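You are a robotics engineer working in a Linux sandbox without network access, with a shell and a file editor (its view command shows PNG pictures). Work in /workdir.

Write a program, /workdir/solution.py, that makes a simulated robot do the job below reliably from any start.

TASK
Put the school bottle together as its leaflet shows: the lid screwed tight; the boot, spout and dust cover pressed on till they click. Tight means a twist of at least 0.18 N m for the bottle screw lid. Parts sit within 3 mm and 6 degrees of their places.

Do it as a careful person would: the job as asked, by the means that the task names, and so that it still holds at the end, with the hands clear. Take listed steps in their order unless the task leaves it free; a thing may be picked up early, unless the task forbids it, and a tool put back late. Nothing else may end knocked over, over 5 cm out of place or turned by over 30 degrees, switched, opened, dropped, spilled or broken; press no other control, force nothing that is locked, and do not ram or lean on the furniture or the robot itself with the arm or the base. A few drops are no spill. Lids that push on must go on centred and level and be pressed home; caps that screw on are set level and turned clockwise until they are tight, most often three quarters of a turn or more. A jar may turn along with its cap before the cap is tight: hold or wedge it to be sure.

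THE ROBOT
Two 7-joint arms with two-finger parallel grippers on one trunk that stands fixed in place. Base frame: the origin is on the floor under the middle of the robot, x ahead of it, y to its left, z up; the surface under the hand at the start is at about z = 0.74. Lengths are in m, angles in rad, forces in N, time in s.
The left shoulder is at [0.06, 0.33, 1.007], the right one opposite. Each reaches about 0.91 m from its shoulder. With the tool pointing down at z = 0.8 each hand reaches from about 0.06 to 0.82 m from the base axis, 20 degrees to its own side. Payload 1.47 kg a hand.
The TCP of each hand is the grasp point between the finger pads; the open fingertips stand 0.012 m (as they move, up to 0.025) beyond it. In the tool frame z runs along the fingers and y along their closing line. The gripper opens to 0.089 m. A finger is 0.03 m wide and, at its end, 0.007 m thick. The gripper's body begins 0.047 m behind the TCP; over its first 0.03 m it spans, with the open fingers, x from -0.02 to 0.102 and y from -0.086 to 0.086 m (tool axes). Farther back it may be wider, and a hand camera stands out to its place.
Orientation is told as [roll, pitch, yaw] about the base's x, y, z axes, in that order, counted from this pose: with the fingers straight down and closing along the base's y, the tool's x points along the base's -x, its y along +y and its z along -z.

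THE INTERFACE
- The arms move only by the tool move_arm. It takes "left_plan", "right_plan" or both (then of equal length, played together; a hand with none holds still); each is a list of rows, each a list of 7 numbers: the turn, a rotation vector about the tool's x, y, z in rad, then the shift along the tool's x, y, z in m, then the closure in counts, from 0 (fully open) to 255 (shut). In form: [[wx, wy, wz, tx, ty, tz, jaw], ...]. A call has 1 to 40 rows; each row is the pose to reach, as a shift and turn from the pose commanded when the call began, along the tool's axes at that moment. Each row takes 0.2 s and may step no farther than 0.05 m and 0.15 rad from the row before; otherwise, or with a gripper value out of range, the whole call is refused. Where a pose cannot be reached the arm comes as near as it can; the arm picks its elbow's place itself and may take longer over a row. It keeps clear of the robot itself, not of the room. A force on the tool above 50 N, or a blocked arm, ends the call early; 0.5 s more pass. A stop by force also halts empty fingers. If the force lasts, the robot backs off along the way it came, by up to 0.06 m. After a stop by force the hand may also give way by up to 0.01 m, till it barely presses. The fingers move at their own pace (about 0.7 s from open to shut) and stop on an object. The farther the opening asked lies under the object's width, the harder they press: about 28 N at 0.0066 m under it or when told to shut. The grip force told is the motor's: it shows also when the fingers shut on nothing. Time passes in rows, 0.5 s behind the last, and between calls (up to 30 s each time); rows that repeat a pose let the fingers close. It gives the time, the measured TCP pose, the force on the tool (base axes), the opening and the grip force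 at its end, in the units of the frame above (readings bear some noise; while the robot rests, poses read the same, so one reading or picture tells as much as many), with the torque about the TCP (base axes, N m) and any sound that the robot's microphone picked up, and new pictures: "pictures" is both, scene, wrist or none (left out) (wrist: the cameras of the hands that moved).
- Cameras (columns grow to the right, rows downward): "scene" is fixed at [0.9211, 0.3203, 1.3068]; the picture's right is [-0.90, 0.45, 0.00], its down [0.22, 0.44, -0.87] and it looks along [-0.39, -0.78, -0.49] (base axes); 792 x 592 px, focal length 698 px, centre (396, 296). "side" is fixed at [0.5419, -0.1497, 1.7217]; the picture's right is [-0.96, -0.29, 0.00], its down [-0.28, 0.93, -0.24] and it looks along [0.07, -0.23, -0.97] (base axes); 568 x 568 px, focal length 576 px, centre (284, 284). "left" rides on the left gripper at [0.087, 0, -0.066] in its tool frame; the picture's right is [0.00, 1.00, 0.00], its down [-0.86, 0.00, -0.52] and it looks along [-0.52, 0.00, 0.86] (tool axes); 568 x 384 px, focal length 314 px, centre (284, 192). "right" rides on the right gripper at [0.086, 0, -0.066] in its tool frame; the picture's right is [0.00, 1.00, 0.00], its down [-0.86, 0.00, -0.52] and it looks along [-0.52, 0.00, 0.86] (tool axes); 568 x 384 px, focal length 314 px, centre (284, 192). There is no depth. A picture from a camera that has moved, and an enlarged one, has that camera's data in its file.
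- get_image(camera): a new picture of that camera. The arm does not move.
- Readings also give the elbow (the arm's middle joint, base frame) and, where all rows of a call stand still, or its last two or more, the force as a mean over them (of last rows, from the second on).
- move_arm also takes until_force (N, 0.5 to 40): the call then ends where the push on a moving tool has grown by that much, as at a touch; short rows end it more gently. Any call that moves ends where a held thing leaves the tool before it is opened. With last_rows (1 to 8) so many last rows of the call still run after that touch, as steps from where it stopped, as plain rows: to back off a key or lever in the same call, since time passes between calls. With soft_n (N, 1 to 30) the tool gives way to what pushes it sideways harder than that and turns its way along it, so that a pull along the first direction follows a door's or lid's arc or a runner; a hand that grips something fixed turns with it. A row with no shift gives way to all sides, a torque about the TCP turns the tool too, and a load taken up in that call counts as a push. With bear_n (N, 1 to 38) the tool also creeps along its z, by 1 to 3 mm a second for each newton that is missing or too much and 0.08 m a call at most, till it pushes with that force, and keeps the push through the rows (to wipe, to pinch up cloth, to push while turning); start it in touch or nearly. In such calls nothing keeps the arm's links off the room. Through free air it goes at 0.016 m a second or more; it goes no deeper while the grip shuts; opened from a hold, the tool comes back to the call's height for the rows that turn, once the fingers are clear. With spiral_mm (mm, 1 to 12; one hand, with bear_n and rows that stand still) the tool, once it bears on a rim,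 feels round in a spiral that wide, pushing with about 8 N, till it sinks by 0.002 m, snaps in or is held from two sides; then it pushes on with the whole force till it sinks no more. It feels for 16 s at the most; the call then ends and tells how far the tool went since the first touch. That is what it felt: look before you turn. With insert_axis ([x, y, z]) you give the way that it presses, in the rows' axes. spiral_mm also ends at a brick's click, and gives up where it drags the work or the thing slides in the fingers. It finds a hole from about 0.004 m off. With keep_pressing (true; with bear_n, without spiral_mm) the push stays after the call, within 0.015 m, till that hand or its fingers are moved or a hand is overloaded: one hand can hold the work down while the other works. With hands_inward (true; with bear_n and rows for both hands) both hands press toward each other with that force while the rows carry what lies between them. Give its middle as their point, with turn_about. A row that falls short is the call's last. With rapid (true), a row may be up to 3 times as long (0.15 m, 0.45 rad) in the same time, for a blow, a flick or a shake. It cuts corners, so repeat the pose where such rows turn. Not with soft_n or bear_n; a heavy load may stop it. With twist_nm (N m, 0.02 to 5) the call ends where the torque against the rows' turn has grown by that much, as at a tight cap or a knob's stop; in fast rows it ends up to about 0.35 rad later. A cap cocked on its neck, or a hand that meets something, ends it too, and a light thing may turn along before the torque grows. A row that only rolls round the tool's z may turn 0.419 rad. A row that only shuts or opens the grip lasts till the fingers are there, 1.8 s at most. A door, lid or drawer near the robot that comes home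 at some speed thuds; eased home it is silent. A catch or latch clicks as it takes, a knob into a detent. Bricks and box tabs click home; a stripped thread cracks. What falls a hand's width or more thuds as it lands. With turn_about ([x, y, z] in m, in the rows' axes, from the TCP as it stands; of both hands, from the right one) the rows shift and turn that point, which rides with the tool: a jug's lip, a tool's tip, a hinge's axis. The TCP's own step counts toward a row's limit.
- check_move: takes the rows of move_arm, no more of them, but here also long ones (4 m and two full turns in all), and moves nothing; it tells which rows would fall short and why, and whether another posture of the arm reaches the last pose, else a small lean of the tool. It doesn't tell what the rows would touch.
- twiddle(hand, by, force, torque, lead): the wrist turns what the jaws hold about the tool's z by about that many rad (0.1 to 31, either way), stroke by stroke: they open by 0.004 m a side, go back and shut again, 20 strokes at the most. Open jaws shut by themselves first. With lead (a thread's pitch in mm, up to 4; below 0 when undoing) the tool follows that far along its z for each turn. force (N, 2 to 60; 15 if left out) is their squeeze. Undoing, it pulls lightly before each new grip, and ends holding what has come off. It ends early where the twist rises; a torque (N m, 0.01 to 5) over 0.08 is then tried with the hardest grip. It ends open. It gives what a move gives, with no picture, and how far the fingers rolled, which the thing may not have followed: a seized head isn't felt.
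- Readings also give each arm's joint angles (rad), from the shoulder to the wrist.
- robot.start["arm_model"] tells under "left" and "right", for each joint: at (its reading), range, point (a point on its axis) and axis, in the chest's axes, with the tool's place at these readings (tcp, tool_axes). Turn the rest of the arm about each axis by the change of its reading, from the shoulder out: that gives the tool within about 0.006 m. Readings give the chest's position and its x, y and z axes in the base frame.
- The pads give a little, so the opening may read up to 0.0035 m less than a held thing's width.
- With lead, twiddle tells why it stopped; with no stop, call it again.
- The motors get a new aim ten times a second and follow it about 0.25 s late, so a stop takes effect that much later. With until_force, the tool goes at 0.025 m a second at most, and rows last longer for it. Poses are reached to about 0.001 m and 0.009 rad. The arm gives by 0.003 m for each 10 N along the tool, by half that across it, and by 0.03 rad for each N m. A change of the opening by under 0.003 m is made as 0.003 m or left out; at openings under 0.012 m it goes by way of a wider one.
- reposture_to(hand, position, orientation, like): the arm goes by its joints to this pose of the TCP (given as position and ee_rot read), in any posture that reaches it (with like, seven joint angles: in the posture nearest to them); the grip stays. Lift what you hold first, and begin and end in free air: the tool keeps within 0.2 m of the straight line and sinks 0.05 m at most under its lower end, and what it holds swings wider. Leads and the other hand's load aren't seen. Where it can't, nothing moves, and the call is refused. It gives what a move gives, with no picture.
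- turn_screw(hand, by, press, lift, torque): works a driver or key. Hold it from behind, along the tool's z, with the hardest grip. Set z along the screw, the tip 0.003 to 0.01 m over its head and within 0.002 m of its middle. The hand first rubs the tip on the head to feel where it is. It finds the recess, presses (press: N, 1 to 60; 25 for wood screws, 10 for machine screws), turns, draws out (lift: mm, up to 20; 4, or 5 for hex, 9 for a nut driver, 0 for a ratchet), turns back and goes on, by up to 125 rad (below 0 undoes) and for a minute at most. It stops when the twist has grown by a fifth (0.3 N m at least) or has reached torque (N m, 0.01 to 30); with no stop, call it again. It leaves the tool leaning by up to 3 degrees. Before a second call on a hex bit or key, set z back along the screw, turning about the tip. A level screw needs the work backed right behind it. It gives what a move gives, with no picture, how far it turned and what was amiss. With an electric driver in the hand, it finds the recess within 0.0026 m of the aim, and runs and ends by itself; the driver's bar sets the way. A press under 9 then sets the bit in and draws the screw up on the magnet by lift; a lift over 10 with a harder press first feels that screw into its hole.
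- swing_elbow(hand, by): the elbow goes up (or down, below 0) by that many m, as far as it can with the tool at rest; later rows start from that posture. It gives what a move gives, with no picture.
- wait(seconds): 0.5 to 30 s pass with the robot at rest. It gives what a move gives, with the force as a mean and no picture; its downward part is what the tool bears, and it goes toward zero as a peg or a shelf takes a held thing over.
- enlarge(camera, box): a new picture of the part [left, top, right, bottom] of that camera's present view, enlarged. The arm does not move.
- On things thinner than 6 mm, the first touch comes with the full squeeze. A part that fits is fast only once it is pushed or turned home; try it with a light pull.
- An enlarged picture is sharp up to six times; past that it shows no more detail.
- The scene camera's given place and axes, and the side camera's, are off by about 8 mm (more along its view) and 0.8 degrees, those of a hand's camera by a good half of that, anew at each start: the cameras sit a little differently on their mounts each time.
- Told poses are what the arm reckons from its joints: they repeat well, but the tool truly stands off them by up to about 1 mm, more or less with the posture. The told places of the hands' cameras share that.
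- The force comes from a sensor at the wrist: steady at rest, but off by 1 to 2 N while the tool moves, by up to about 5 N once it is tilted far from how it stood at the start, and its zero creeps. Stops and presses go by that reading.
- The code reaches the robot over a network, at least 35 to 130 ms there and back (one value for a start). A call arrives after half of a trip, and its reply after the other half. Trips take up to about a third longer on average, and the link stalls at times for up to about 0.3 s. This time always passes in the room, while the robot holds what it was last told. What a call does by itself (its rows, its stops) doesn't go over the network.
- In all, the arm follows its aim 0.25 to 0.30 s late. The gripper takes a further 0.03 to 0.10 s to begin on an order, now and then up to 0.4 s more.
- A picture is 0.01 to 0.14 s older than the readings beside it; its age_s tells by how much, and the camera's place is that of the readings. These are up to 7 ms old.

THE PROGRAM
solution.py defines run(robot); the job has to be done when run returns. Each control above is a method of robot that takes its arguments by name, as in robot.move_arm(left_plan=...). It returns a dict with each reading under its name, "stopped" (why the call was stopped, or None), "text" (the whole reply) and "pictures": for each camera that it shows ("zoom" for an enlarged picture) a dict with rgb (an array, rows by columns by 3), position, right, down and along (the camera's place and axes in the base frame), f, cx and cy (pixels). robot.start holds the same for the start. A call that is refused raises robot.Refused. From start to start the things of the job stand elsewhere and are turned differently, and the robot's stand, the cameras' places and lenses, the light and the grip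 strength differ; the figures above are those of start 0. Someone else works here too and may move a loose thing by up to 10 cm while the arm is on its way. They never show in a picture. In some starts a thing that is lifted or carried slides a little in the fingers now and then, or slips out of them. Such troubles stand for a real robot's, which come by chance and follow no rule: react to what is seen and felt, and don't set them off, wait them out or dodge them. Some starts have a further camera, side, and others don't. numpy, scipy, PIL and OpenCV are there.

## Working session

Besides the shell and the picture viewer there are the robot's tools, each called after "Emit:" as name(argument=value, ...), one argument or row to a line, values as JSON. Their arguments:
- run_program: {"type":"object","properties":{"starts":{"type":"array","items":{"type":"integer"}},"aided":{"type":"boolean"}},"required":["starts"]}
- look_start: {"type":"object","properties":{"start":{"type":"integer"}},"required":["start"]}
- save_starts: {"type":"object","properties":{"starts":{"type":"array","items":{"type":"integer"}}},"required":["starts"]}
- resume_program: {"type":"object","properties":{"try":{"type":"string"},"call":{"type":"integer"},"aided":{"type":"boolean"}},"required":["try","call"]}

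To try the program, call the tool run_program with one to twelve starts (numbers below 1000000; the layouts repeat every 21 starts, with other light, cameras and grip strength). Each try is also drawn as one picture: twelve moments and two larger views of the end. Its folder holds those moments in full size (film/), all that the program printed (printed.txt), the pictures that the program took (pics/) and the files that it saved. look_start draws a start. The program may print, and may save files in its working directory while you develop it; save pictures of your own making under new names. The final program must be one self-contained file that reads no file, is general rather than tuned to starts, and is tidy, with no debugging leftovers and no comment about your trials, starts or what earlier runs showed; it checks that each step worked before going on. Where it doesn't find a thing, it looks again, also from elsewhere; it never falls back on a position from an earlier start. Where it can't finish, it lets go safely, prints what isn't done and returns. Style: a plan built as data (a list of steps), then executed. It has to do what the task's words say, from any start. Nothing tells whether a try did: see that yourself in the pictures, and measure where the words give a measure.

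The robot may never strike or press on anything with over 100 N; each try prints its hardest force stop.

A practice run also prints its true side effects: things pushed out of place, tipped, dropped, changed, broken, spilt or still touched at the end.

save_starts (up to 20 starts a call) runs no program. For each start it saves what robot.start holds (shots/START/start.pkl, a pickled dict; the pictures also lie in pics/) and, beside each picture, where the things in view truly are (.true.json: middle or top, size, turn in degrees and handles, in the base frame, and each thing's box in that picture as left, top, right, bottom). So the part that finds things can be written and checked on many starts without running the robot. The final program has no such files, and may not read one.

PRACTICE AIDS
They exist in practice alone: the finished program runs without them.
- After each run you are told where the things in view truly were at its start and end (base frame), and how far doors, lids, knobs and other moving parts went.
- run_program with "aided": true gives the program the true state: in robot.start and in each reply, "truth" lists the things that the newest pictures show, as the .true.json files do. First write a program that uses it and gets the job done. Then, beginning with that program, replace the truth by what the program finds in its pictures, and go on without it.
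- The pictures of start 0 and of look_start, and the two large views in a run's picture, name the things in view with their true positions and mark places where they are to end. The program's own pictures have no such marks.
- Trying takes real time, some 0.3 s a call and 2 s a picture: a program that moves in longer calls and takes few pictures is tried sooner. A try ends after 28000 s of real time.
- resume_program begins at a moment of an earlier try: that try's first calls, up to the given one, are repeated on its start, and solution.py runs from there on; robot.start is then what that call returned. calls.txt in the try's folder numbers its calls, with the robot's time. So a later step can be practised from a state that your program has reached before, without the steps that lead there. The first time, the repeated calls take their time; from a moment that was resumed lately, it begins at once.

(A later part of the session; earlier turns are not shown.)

Emit:
run_program(
  starts=[60020,60024,70003,70008,70013,70016,70018,70021,70023,70025,70027,70030],
)

```text
start 60020: the program ran to its end; ended at 957 s after 562 calls; force stops 0; side effects: none; picture: runs/084_start60020/film.png
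truly, at the start (base frame, m): bottle boot middle [0.613, -0.411, 0.755], turned -118.0 degrees; grip band middle [0.542, -0.485, 0.751], turned -13.0 degrees; carry loop middle [0.429, -0.412, 0.744], turned -95.0 degrees; fruit basket insert middle [0.735, -0.311, 0.771], turned -58.0 degrees; school bottle middle [0.694, -0.155, 0.813], turned -113.0 degrees; bottle screw lid middle [0.672, -0.486, 0.755], turned -118.0 degrees; drinking spout middle [0.652, -0.296, 0.752], turned -119.0 degrees; dust cover middle [0.558, -0.291, 0.757], turned -133.0 degrees; green felt marker middle [0.302, -0.588, 0.748], turned -41.0 degrees; pink felt marker middle [0.338, -0.624, 0.748], turned -48.0 degrees; red felt marker middle [0.383, -0.668, 0.748], turned -43.0 degrees; blue felt marker middle [0.419, -0.705, 0.748], turned -49.0 degrees; yellow marker cap middle [0.238, -0.691, 0.759], turned -45.0 degrees; purple marker cap middle [0.194, -0.648, 0.759], turned -45.0 degrees; pink marker cap middle [0.198, -0.731, 0.759], turned -45.0 degrees; school bottle leaflet middle [0.786, -0.687, 0.873], turned -129.0 degrees
truly, at the end (base frame, m): bottle boot middle [0.43, -0.404, 0.755], turned 24.0 degrees; grip band middle [0.43, -0.404, 0.825], turned 1.0 degrees; carry loop middle [0.425, -0.415, 0.873], turned -116.0 degrees; fruit basket insert middle [0.43, -0.403, 0.862], turned 18.0 degrees; school bottle middle [0.43, -0.404, 0.817], turned -155.0 degrees; bottle screw lid middle [0.43, -0.404, 0.895], turned -87.0 degrees; drinking spout middle [0.43, -0.404, 0.913], turned -85.0 degrees; dust cover middle [0.43, -0.404, 0.914], turned -138.0 degrees; green felt marker middle [0.302, -0.588, 0.748], turned -41.0 degrees; packed supply bin middle [0.673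, 0.43, 0.906], turned -51.0 degrees; pink felt marker middle [0.338, -0.624, 0.748], turned -48.0 degrees; red felt marker middle [0.383, -0.668, 0.748], turned -43.0 degrees; backpack middle [0.632, 0.379, 0.796], turned 135.0 degrees
hang the fruit basket in the mouth: the fruit basket has slipped out of the fingers
done

start 60024: the program ran to its end; ended at 762 s after 469 calls; force stops 0; side effects: none; picture: runs/084_start60024/film.png
truly, at the start (base frame, m): bottle boot middle [0.667, -0.358, 0.755], turned -107.0 degrees; grip band middle [0.63, -0.483, 0.751], turned -71.0 degrees; carry loop middle [0.492, -0.337, 0.744], turned -100.0 degrees; fruit basket insert middle [0.769, -0.287, 0.771], turned -43.0 degrees; school bottle middle [0.725, -0.18, 0.813], turned -165.0 degrees; bottle screw lid middle [0.543, -0.447, 0.755], turned -127.0 degrees; drinking spout middle [0.567, -0.256, 0.752], turned -126.0 degrees; dust cover middle [0.604, -0.309, 0.757], turned -136.0 degrees; green felt marker middle [0.302, -0.588, 0.748], turned -41.0 degrees; pink felt marker middle [0.338, -0.624, 0.748], turned -48.0 degrees
truly, at the end (base frame, m): bottle boot middle [0.39, -0.419, 0.755], turned 23.0 degrees; grip band middle [0.39, -0.419, 0.825], turned -72.0 degrees; carry loop middle [0.379, -0.423, 0.873], turned -159.0 degrees; fruit basket insert middle [0.389, -0.419, 0.862], turned -146.0 degrees; school bottle middle [0.39, -0.419, 0.817], turned 110.0 degrees; bottle screw lid middle [0.39, -0.419, 0.895], turned 147.0 degrees; drinking spout middle [0.39, -0.419, 0.914], turned -142.0 degrees; dust cover middle [0.39, -0.419, 0.914], turned -150.0 degrees; green felt marker middle [0.302, -0.588, 0.748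], turned -41.0 degrees; packed supply bin middle [0.673, 0.43, 0.906], turned -51.0 degrees; pink felt marker middle [0.338, -0.624, 0.748], turned -48.0 degrees; red felt marker middle [0.383, -0.668, 0.748], turned -43.0 degrees; backpack middle [0.632, 0.379, 0.796], turned 135.0 degrees
done

start 70003: the program ran to its end; ended at 807 s after 494 calls; force stops 0; side effects: none; picture: runs/084_start70003/film.png
truly, at the start (base frame, m): bottle boot middle [0.662, -0.361, 0.755], turned -124.0 degrees; grip band middle [0.633, -0.599, 0.751], turned -69.0 degrees; carry loop middle [0.515, -0.474, 0.744], turned -111.0 degrees; fruit basket insert middle [0.803, -0.316, 0.771], turned -30.0 degrees; school bottle middle [0.68, -0.173, 0.813], turned -109.0 degrees; bottle screw lid middle [0.582, -0.405, 0.755], turned -150.0 degrees; drinking spout middle [0.748, -0.245, 0.752], turned -132.0 degrees; dust cover middle [0.545, -0.309, 0.757], turned -98.0 degrees; pink felt marker middle [0.338, -0.624, 0.748], turned -48.0 degrees; green felt marker middle [0.302, -0.588, 0.748], turned -41.0 degrees; red felt marker middle [0.383, -0.668, 0.748], turned -43.0 degrees; blue felt marker middle [0.419, -0.705, 0.748], turned -49.0 degrees; yellow marker cap middle [0.238, -0.691, 0.759], turned -45.0 degrees; purple marker cap middle [0.194, -0.648, 0.759], turned -45.0 degrees; pink marker cap middle [0.198, -0.731, 0.759], turned -45.0 degrees; red marker cap middle [0.154, -0.687, 0.759], turned -45.0 degrees
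truly, at the end (base frame, m): bottle boot middle [0.41, -0.41, 0.755], turned -146.0 degrees; grip band middle [0.409, -0.41, 0.825], turned -84.0 degrees; carry loop middle [0.398, -0.414, 0.873], turned -160.0 degrees; fruit basket insert middle [0.41, -0.41, 0.862], turned -51.0 degrees; school bottle middle [0.41, -0.41, 0.818], turned -138.0 degrees; bottle screw lid middle [0.41, -0.41, 0.895], turned 1.0 degrees; drinking spout middle [0.41, -0.41, 0.914], turned -85.0 degrees; dust cover middle [0.41, -0.41, 0.914], turned -115.0 degrees; green felt marker middle [0.302, -0.588, 0.748], turned -41.0 degrees; packed supply bin middle [0.673, 0.43, 0.906], turned -51.0 degrees; pink felt marker middle [0.338, -0.624, 0.748], turned -48.0 degrees; red felt marker middle [0.383, -0.668, 0.748], turned -43.0 degrees; backpack middle [0.632, 0.379, 0.796], turned 135.0 degrees
slide the grip band down the bottle: the grip band is not where it was
done

start 70008: the program ran to its end; ended at 1130 s after 655 calls; force stops 0; side effects: none; picture: runs/084_start70008/film.png
truly, at the start (base frame, m): bottle boot middle [0.666, -0.389, 0.755], turned -139.0 degrees; grip band middle [0.663, -0.521, 0.751], turned -57.0 degrees; carry loop middle [0.437, -0.446, 0.744], turned -137.0 degrees; fruit basket insert middle [0.779, -0.367, 0.771], turned -6.0 degrees; school bottle middle [0.889, -0.256, 0.813], turned -131.0 degrees; bottle screw lid middle [0.556, -0.489, 0.755], turned -127.0 degrees; drinking spout middle [0.541, -0.272, 0.752], turned -168.0 degrees; dust cover middle [0.686, -0.285, 0.757], turned -115.0 degrees; pink felt marker middle [0.338, -0.624, 0.748], turned -48.0 degrees; green felt marker middle [0.302, -0.588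, 0.748], turned -41.0 degrees; red felt marker middle [0.382, -0.669, 0.748], turned -43.0 degrees; blue felt marker middle [0.419, -0.705, 0.748], turned -49.0 degrees; yellow marker cap middle [0.238, -0.692, 0.759], turned -45.0 degrees; purple marker cap middle [0.194, -0.648, 0.759], turned -45.0 degrees; pink marker cap middle [0.198, -0.731, 0.759], turned -45.0 degrees; red marker cap middle [0.154, -0.687, 0.759], turned -45.0 degrees
truly, at the end (base frame, m): bottle boot middle [0.632, -0.171, 0.755], turned -130.0 degrees; grip band middle [0.632, -0.17, 0.825], turned -19.0 degrees; carry loop middle [0.627, -0.181, 0.873], turned -117.0 degrees; fruit basket insert middle [0.633, -0.171, 0.862], turned 13.0 degrees; school bottle middle [0.632, -0.171, 0.818], turned -52.0 degrees; bottle screw lid middle [0.632, -0.171, 0.895], turned -77.0 degrees; drinking spout middle [0.632, -0.171, 0.914], turned -79.0 degrees; dust cover middle [0.632, -0.171, 0.914], turned -93.0 degrees; green felt marker middle [0.302, -0.588, 0.748], turned -41.0 degrees; packed supply bin middle [0.673, 0.43, 0.906], turned -51.0 degrees; pink felt marker middle [0.338, -0.624, 0.748], turned -48.0 degrees; red felt marker middle [0.382, -0.669, 0.748], turned -43.0 degrees; backpack middle [0.632, 0.379, 0.796], turned 135.0 degrees
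slide the grip band down the bottle: the grip band has slipped out of the fingers
set the lid on the neck: the lid has slipped out of the fingers
done

start 70013: the program ran to its end; ended at 718 s after 453 calls; force stops 0; side effects: none; picture: runs/084_start70013/film.png
truly, at the start (base frame, m): bottle boot middle [0.702, -0.401, 0.755], turned -102.0 degrees; grip band middle [0.664, -0.496, 0.751], turned -52.0 degrees; carry loop middle [0.468, -0.411, 0.744], turned -120.0 degrees; fruit basket insert middle [0.777, -0.297, 0.771], turned -79.0 degrees; school bottle middle [0.808, -0.195, 0.813], turned -106.0 degrees; bottle screw lid middle [0.543, -0.464, 0.755], turned -154.0 degrees; drinking spout middle [0.507, -0.292, 0.752], turned -157.0 degrees; dust cover middle [0.596, -0.261, 0.757], turned -169.0 degrees; green felt marker middle [0.302, -0.588, 0.748], turned -41.0 degrees; pink felt marker middle [0.338, -0.624, 0.748], turned -48.0 degrees; red felt marker middle [0.383, -0.668, 0.748], turned -43.0 degrees; blue felt marker middle [0.419, -0.705, 0.748], turned -49.0 degrees; purple marker cap middle [0.194, -0.648, 0.759], turned -45.0 degrees; yellow marker cap middle [0.238, -0.691, 0.759], turned -45.0 degrees
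truly, at the end (base frame, m): bottle boot middle [0.642, -0.182, 0.755], turned -61.0 degrees; grip band middle [0.642, -0.182, 0.825], turned -16.0 degrees; carry loop middle [0.634, -0.192, 0.873], turned -128.0 degrees; fruit basket insert middle [0.642, -0.182, 0.862], turned -28.0 degrees; school bottle middle [0.642, -0.182, 0.818], turned -21.0 degrees; bottle screw lid middle [0.642, -0.182, 0.895], turned -56.0 degrees; drinking spout middle [0.642, -0.182, 0.914], turned -77.0 degrees; dust cover middle [0.642, -0.182, 0.914], turned -164.0 degrees; green felt marker middle [0.302, -0.588, 0.748], turned -41.0 degrees; packed supply bin middle [0.673, 0.43, 0.906], turned -51.0 degrees; pink felt marker middle [0.338, -0.624, 0.748], turned -48.0 degrees; red felt marker middle [0.383, -0.668, 0.748], turned -43.0 degrees; backpack middle [0.632, 0.379, 0.796], turned 135.0 degrees
done

start 70016: the program ran to its end; ended at 730 s after 463 calls; force stops 0; side effects: none; picture: runs/084_start70016/film.png
truly, at the start (base frame, m): bottle boot middle [0.613, -0.411, 0.755], turned -118.0 degrees; grip band middle [0.542, -0.485, 0.751], turned -13.0 degrees; carry loop middle [0.429, -0.412, 0.744], turned -95.0 degrees; fruit basket insert middle [0.735, -0.311, 0.771], turned -58.0 degrees; school bottle middle [0.694, -0.155, 0.813], turned -113.0 degrees; bottle screw lid middle [0.672, -0.486, 0.755], turned -118.0 degrees; drinking spout middle [0.652, -0.296, 0.752], turned -119.0 degrees; dust cover middle [0.558, -0.291, 0.757], turned -133.0 degrees; green felt marker middle [0.302, -0.588, 0.748], turned -41.0 degrees; pink felt marker middle [0.338, -0.624, 0.748], turned -48.0 degrees; red felt marker middle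 [0.383, -0.668, 0.748], turned -43.0 degrees; blue felt marker middle [0.419, -0.705, 0.748], turned -49.0 degrees; yellow marker cap middle [0.238, -0.691, 0.759], turned -45.0 degrees
truly, at the end (base frame, m): bottle boot middle [0.599, -0.189, 0.755], turned 32.0 degrees; grip band middle [0.599, -0.189, 0.825], turned 5.0 degrees; carry loop middle [0.595, -0.2, 0.873], turned -111.0 degrees; fruit basket insert middle [0.598, -0.189, 0.862], turned -47.0 degrees; school bottle middle [0.599, -0.189, 0.818], turned -149.0 degrees; bottle screw lid middle [0.599, -0.189, 0.895], turned -158.0 degrees; drinking spout middle [0.599, -0.189, 0.914], turned 15.0 degrees; dust cover middle [0.599, -0.189, 0.914], turned -122.0 degrees; green felt marker middle [0.302, -0.588, 0.748], turned -41.0 degrees; pink felt marker middle [0.338, -0.624, 0.748], turned -48.0 degrees; red felt marker middle [0.383, -0.668, 0.748], turned -43.0 degrees; backpack middle [0.632, 0.379, 0.796], turned 135.0 degrees
done

start 70018: the program ran to its end; ended at 854 s after 482 calls; force stops 0; side effects: none; picture: runs/084_start70018/film.png
truly, at the start (base frame, m): bottle boot middle [0.638, -0.386, 0.755], turned -122.0 degrees; grip band middle [0.558, -0.552, 0.751], turned -66.0 degrees; carry loop middle [0.452, -0.471, 0.744], turned -145.0 degrees; fruit basket insert middle [0.698, -0.271, 0.771], turned -61.0 degrees; school bottle middle [0.747, -0.151, 0.813], turned -116.0 degrees; bottle screw lid middle [0.552, -0.433, 0.755], turned -120.0 degrees; drinking spout middle [0.514, -0.257, 0.752], turned -111.0 degrees; dust cover middle [0.583, -0.27, 0.757], turned -129.0 degrees; green felt marker middle [0.302, -0.588, 0.748],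 turned -41.0 degrees; pink felt marker middle [0.338, -0.624, 0.748], turned -48.0 degrees; red felt marker middle [0.383, -0.668, 0.748], turned -43.0 degrees; purple marker cap middle [0.194, -0.648, 0.759], turned -45.0 degrees; blue felt marker middle [0.419, -0.705, 0.748], turned -49.0 degrees; yellow marker cap middle [0.238, -0.691, 0.759], turned -45.0 degrees
truly, at the end (base frame, m): bottle boot middle [0.644, -0.18, 0.755], turned -88.0 degrees; grip band middle [0.643, -0.179, 0.825], turned -33.0 degrees; carry loop middle [0.638, -0.19, 0.873], turned -117.0 degrees; fruit basket insert middle [0.644, -0.18, 0.862], turned -115.0 degrees; school bottle middle [0.644, -0.18, 0.817], turned -124.0 degrees; bottle screw lid middle [0.644, -0.18, 0.895], turned -165.0 degrees; drinking spout middle [0.644, -0.18, 0.914], turned -12.0 degrees; dust cover middle [0.644, -0.18, 0.914], turned -155.0 degrees; green felt marker middle [0.302, -0.588, 0.748], turned -41.0 degrees; pink felt marker middle [0.338, -0.624, 0.748], turned -48.0 degrees; red felt marker middle [0.383, -0.668, 0.748], turned -43.0 degrees; backpack middle [0.632, 0.379, 0.796], turned 135.0 degrees
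set the dust cover over the spout: the dust cover is not where it was
done

start 70021: the program ran to its end; ended at 704 s after 454 calls; force stops 0; side effects: none; picture: runs/084_start70021/film.png
truly, at the start (base frame, m): bottle boot middle [0.665, -0.422, 0.755], turned -137.0 degrees; grip band middle [0.683, -0.56, 0.751], turned -8.0 degrees; carry loop middle [0.461, -0.488, 0.744], turned -95.0 degrees; fruit basket insert middle [0.74, -0.461, 0.771], turned -46.0 degrees; school bottle middle [0.841, -0.266, 0.813], turned -165.0 degrees; bottle screw lid middle [0.563, -0.435, 0.755], turned -148.0 degrees; drinking spout middle [0.548, -0.264, 0.752], turned -99.0 degrees; dust cover middle [0.61, -0.3, 0.757], turned -116.0 degrees; green felt marker middle [0.302, -0.588, 0.748], turned -41.0 degrees; pink felt marker middle [0.338, -0.624, 0.748], turned -48.0 degrees; red felt marker middle [0.383, -0.668, 0.748], turned -43.0 degrees; blue felt marker middle [0.419, -0.705, 0.748], turned -49.0 degrees; yellow marker cap middle [0.238, -0.691, 0.759], turned -45.0 degrees; purple marker cap middle [0.194, -0.648, 0.759], turned -45.0 degrees; pink marker cap middle [0.198, -0.731, 0.759], turned -45.0 degrees; red marker cap middle [0.154, -0.687, 0.759], turned -45.0 degrees
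truly, at the end (base frame, m): bottle boot middle [0.639, -0.178, 0.755], turned -69.0 degrees; grip band middle [0.639, -0.178, 0.825], turned 27.0 degrees; carry loop middle [0.631, -0.186, 0.873], turned -134.0 degrees; fruit basket insert middle [0.639, -0.179, 0.862], turned -4.0 degrees; school bottle middle [0.639, -0.178, 0.817], turned -70.0 degrees; bottle screw lid middle [0.639, -0.178, 0.895], turned -67.0 degrees; drinking spout middle [0.639, -0.178, 0.914], turned -3.0 degrees; dust cover middle [0.639, -0.178, 0.914], turned -106.0 degrees; green felt marker middle [0.302, -0.588, 0.748], turned -41.0 degrees; packed supply bin middle [0.673, 0.43, 0.906], turned -51.0 degrees; pink felt marker middle [0.338, -0.624, 0.748], turned -48.0 degrees; red felt marker middle [0.383, -0.668, 0.748], turned -43.0 degrees; backpack middle [0.632, 0.379, 0.796], turned 135.0 degrees
done

start 70023: the program ran to its end; ended at 743 s after 473 calls; force stops 0; side effects: none; picture: runs/084_start70023/film.png
truly, at the start (base frame, m): bottle boot middle [0.662, -0.44, 0.755], turned -125.0 degrees; grip band middle [0.606, -0.56, 0.751], turned -53.0 degrees; carry loop middle [0.541, -0.381, 0.744], turned -136.0 degrees; fruit basket insert middle [0.778, -0.398, 0.771], turned -71.0 degrees; school bottle middle [0.81, -0.205, 0.813], turned -152.0 degrees; bottle screw lid middle [0.513, -0.481, 0.755], turned -125.0 degrees; drinking spout middle [0.59, -0.258, 0.752], turned -106.0 degrees; dust cover middle [0.631, -0.303, 0.757], turned -148.0 degrees; green felt marker middle [0.302, -0.588, 0.748], turned -41.0 degrees; pink felt marker middle [0.338, -0.624, 0.748], turned -48.0 degrees; red felt marker middle [0.383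, -0.668, 0.748], turned -43.0 degrees; blue felt marker middle [0.419, -0.705, 0.748], turned -49.0 degrees; purple marker cap middle [0.194, -0.648, 0.759], turned -45.0 degrees; yellow marker cap middle [0.238, -0.691, 0.759], turned -45.0 degrees
truly, at the end (base frame, m): bottle boot middle [0.413, -0.408, 0.755], turned -129.0 degrees; grip band middle [0.413, -0.408, 0.825], turned -43.0 degrees; carry loop middle [0.401, -0.412, 0.873], turned -161.0 degrees; fruit basket insert middle [0.413, -0.408, 0.862], turned -78.0 degrees; school bottle middle [0.413, -0.408, 0.818], turned -97.0 degrees; bottle screw lid middle [0.413, -0.408, 0.895], turned -97.0 degrees; drinking spout middle [0.413, -0.408, 0.914], turned 141.0 degrees; dust cover middle [0.413, -0.408, 0.914], turned -172.0 degrees; green felt marker middle [0.302, -0.588, 0.748], turned -41.0 degrees; packed supply bin middle [0.673, 0.43, 0.906], turned -51.0 degrees; pink felt marker middle [0.338, -0.624, 0.748], turned -48.0 degrees; red felt marker middle [0.383, -0.668, 0.748], turned -43.0 degrees; backpack middle [0.632, 0.379, 0.796], turned 135.0 degrees
done

start 70025: the program ran to its end; ended at 710 s after 440 calls; force stops 0; side effects: none; picture: runs/084_start70025/film.png
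truly, at the start (base frame, m): bottle boot middle [0.616, -0.389, 0.755], turned -147.0 degrees; grip band middle [0.565, -0.577, 0.751], turned -17.0 degrees; carry loop middle [0.497, -0.419, 0.744], turned -86.0 degrees; fruit basket insert middle [0.766, -0.276, 0.771], turned -32.0 degrees; school bottle middle [0.687, -0.184, 0.813], turned -118.0 degrees; bottle screw lid middle [0.715, -0.471, 0.755], turned -134.0 degrees; drinking spout middle [0.631, -0.302, 0.752], turned -162.0 degrees; dust cover middle [0.703, -0.298, 0.757], turned -127.0 degrees; green felt marker middle [0.302, -0.588, 0.748], turned -41.0 degrees; pink felt marker middle [0.338, -0.624, 0.748], turned -48.0 degrees; red felt marker middle [0.382, -0.669, 0.748], turned -43.0 degrees; yellow marker cap middle [0.238, -0.692, 0.759], turned -45.0 degrees; blue felt marker middle [0.419, -0.705, 0.748], turned -49.0 degrees; pink marker cap middle [0.198, -0.731, 0.759], turned -45.0 degrees
truly, at the end (base frame, m): bottle boot middle [0.389, -0.42, 0.755], turned -163.0 degrees; grip band middle [0.389, -0.419, 0.825], turned -4.0 degrees; carry loop middle [0.378, -0.425, 0.873], turned -154.0 degrees; fruit basket insert middle [0.389, -0.419, 0.862], turned 38.0 degrees; school bottle middle [0.389, -0.42, 0.818], turned -136.0 degrees; bottle screw lid middle [0.389, -0.42, 0.895], turned -117.0 degrees; drinking spout middle [0.389, -0.42, 0.914], turned -70.0 degrees; dust cover middle [0.389, -0.42, 0.914], turned -143.0 degrees; green felt marker middle [0.302, -0.588, 0.748], turned -41.0 degrees; packed supply bin middle [0.673, 0.43, 0.906], turned -51.0 degrees; pink felt marker middle [0.338, -0.624, 0.748], turned -48.0 degrees; red felt marker middle [0.382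, -0.669, 0.748], turned -43.0 degrees; backpack middle [0.632, 0.379, 0.796], turned 135.0 degrees
done

start 70027: the program ran to its end; ended at 724 s after 455 calls; force stops 0; side effects: none; picture: runs/084_start70027/film.png
truly, at the start (base frame, m): bottle boot middle [0.627, -0.39, 0.755], turned -149.0 degrees; grip band middle [0.525, -0.532, 0.751], turned -40.0 degrees; carry loop middle [0.496, -0.372, 0.744], turned -129.0 degrees; fruit basket insert middle [0.679, -0.339, 0.771], turned -39.0 degrees; school bottle middle [0.817, -0.241, 0.813], turned -101.0 degrees; bottle screw lid middle [0.56, -0.444, 0.755], turned -155.0 degrees; drinking spout middle [0.741, -0.313, 0.752], turned -139.0 degrees; dust cover middle [0.589, -0.252, 0.757], turned -148.0 degrees; green felt marker middle [0.302, -0.588, 0.748], turned -41.0 degrees; pink felt marker middle [0.338, -0.624, 0.748], turned -48.0 degrees; red felt marker middle [0.383, -0.668, 0.748], turned -43.0 degrees
truly, at the end (base frame, m): bottle boot middle [0.39, -0.422, 0.755], turned -164.0 degrees; grip band middle [0.39, -0.422, 0.825], turned -25.0 degrees; carry loop middle [0.379, -0.427, 0.873], turned -155.0 degrees; fruit basket insert middle [0.39, -0.421, 0.862], turned -4.0 degrees; school bottle middle [0.39, -0.422, 0.817], turned -17.0 degrees; bottle screw lid middle [0.39, -0.422, 0.895], turned -122.0 degrees; drinking spout middle [0.39, -0.422, 0.914], turned -75.0 degrees; dust cover middle [0.39, -0.422, 0.914], turned -166.0 degrees; marker box middle [0.643, 0.388, 0.923], turned -51.0 degrees; two-dozen pencil box middle [0.656, 0.413, 0.949], turned -51.0 degrees; pencil pouch middle [0.683, 0.435, 0.937], turned -51.0 degrees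; green felt marker middle [0.302, -0.588, 0.748], turned -41.0 degrees; packed supply bin middle [0.673, 0.43, 0.906], turned -51.0 degrees; pink felt marker middle [0.338, -0.624, 0.748], turned -48.0 degrees; red felt marker middle [0.383, -0.668, 0.748], turned -43.0 degrees; backpack middle [0.632, 0.379, 0.796], turned 135.0 degrees
done

start 70030: the program ran to its end; ended at 697 s after 446 calls; force stops 0; side effects: none; picture: runs/084_start70030/film.png
truly, at the start (base frame, m): bottle boot middle [0.672, -0.385, 0.755], turned -124.0 degrees; grip band middle [0.612, -0.476, 0.751], turned -52.0 degrees; carry loop middle [0.491, -0.362, 0.744], turned -139.0 degrees; fruit basket insert middle [0.698, -0.291, 0.771], turned -82.0 degrees; school bottle middle [0.866, -0.23, 0.813], turned -135.0 degrees; bottle screw lid middle [0.503, -0.496, 0.755], turned -139.0 degrees; drinking spout middle [0.612, -0.224, 0.752], turned -127.0 degrees; dust cover middle [0.585, -0.325, 0.757], turned -164.0 degrees; green felt marker middle [0.302, -0.588, 0.748], turned -41.0 degrees; pink felt marker middle [0.338, -0.624, 0.748], turned -48.0 degrees; red felt marker middle [0.383, -0.668, 0.748], turned -43.0 degrees; blue felt marker middle [0.419, -0.705, 0.748], turned -49.0 degrees; school bottle leaflet middle [0.742, -0.659, 0.873], turned -130.0 degrees; yellow marker cap middle [0.238, -0.691, 0.759], turned -45.0 degrees; purple marker cap middle [0.194, -0.648, 0.759], turned -45.0 degrees
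truly, at the end (base frame, m): bottle boot middle [0.388, -0.419, 0.755], turned -158.0 degrees; grip band middle [0.388, -0.419, 0.825], turned -51.0 degrees; carry loop middle [0.377, -0.422, 0.873], turned -162.0 degrees; fruit basket insert middle [0.388, -0.418, 0.862], turned -46.0 degrees; school bottle middle [0.388, -0.419, 0.818], turned -68.0 degrees; bottle screw lid middle [0.388, -0.419, 0.895], turned -111.0 degrees; drinking spout middle [0.388, -0.419, 0.914], turned -57.0 degrees; dust cover middle [0.388, -0.419, 0.914], turned 180.0 degrees; green felt marker middle [0.302, -0.588, 0.748], turned -41.0 degrees; packed supply bin middle [0.673, 0.43, 0.906], turned -51.0 degrees; pink felt marker middle [0.338, -0.624, 0.748], turned -48.0 degrees; red felt marker middle [0.383, -0.668, 0.748], turned -43.0 degrees; backpack middle [0.632, 0.379, 0.796], turned 135.0 degrees
done
```

```bash
cd /workdir; cmp solution.py runs/084_start70030/solution.py && echo "same as run"; cp solution.py dev/final_084.py; rm -rf dev/src_084; cp -r src dev/src_084
grep -nE "log\(|open\(|pickle|truth|imwrite|import " solution.py; echo; grep -niE "#.*(start [0-9]|trial|earlier|run [0-9])" solution.py; grep -n "print(" solution.py
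python3 - <<'E'
import glob,cv2,numpy as np
ims=[]
for d in sorted(glob.glob('runs/084_*')):
    im=cv2.imread(d+'/film.png'); h,w=im.shape[:2]
    im=cv2.resize(im[600:,:w//2],(480,300)); cv2.putText(im,d[-5:],(5,290),0,0.8,(0,255,255),2); ims.append(im)
cv2.imwrite('dev/ends_084.png',np.vstack([np.hstack(ims[i:i+4]) for i in (0,4,8)]))
E
```

```text
same as run
8:import copy
9:import itertools
10:import re
11:from dataclasses import dataclass
12:from functools import cached_property, lru_cache, partial
14:import cv2
15:import numpy as np
16:from scipy.ndimage import map_coordinates
17:from scipy.spatial.transform import Rotation
337:        colours = np.concatenate([chroma(np.log(view.smooth[::4, ::4] + 8)).ravel() for view in views])
390:        colour = chroma(np.log(self.smooth + 8)) - self.camera.cast
405:        logs = np.log(self.smooth + 8)

1753:            print(f"{text}: {trouble}")
1761:            print("not done: " + "; ".join(step[0] for step in PLAN[number:]))
1763:    print("done")
```

View /workdir/dev/ends_084.png

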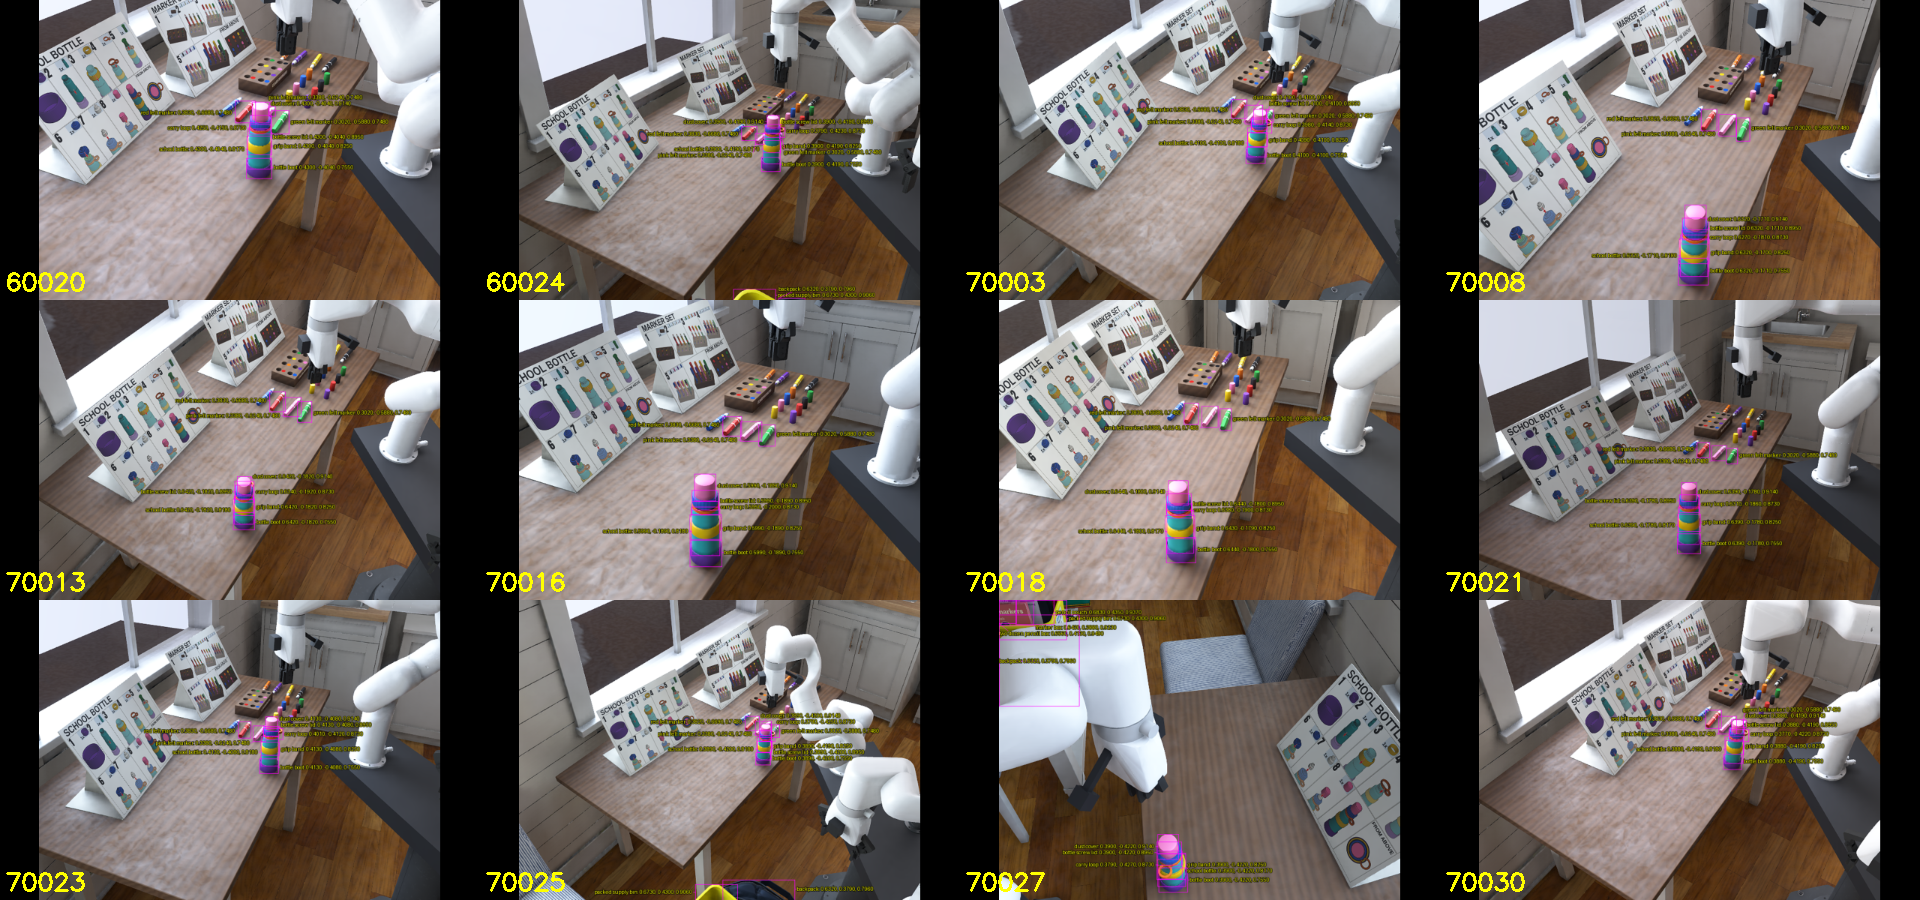

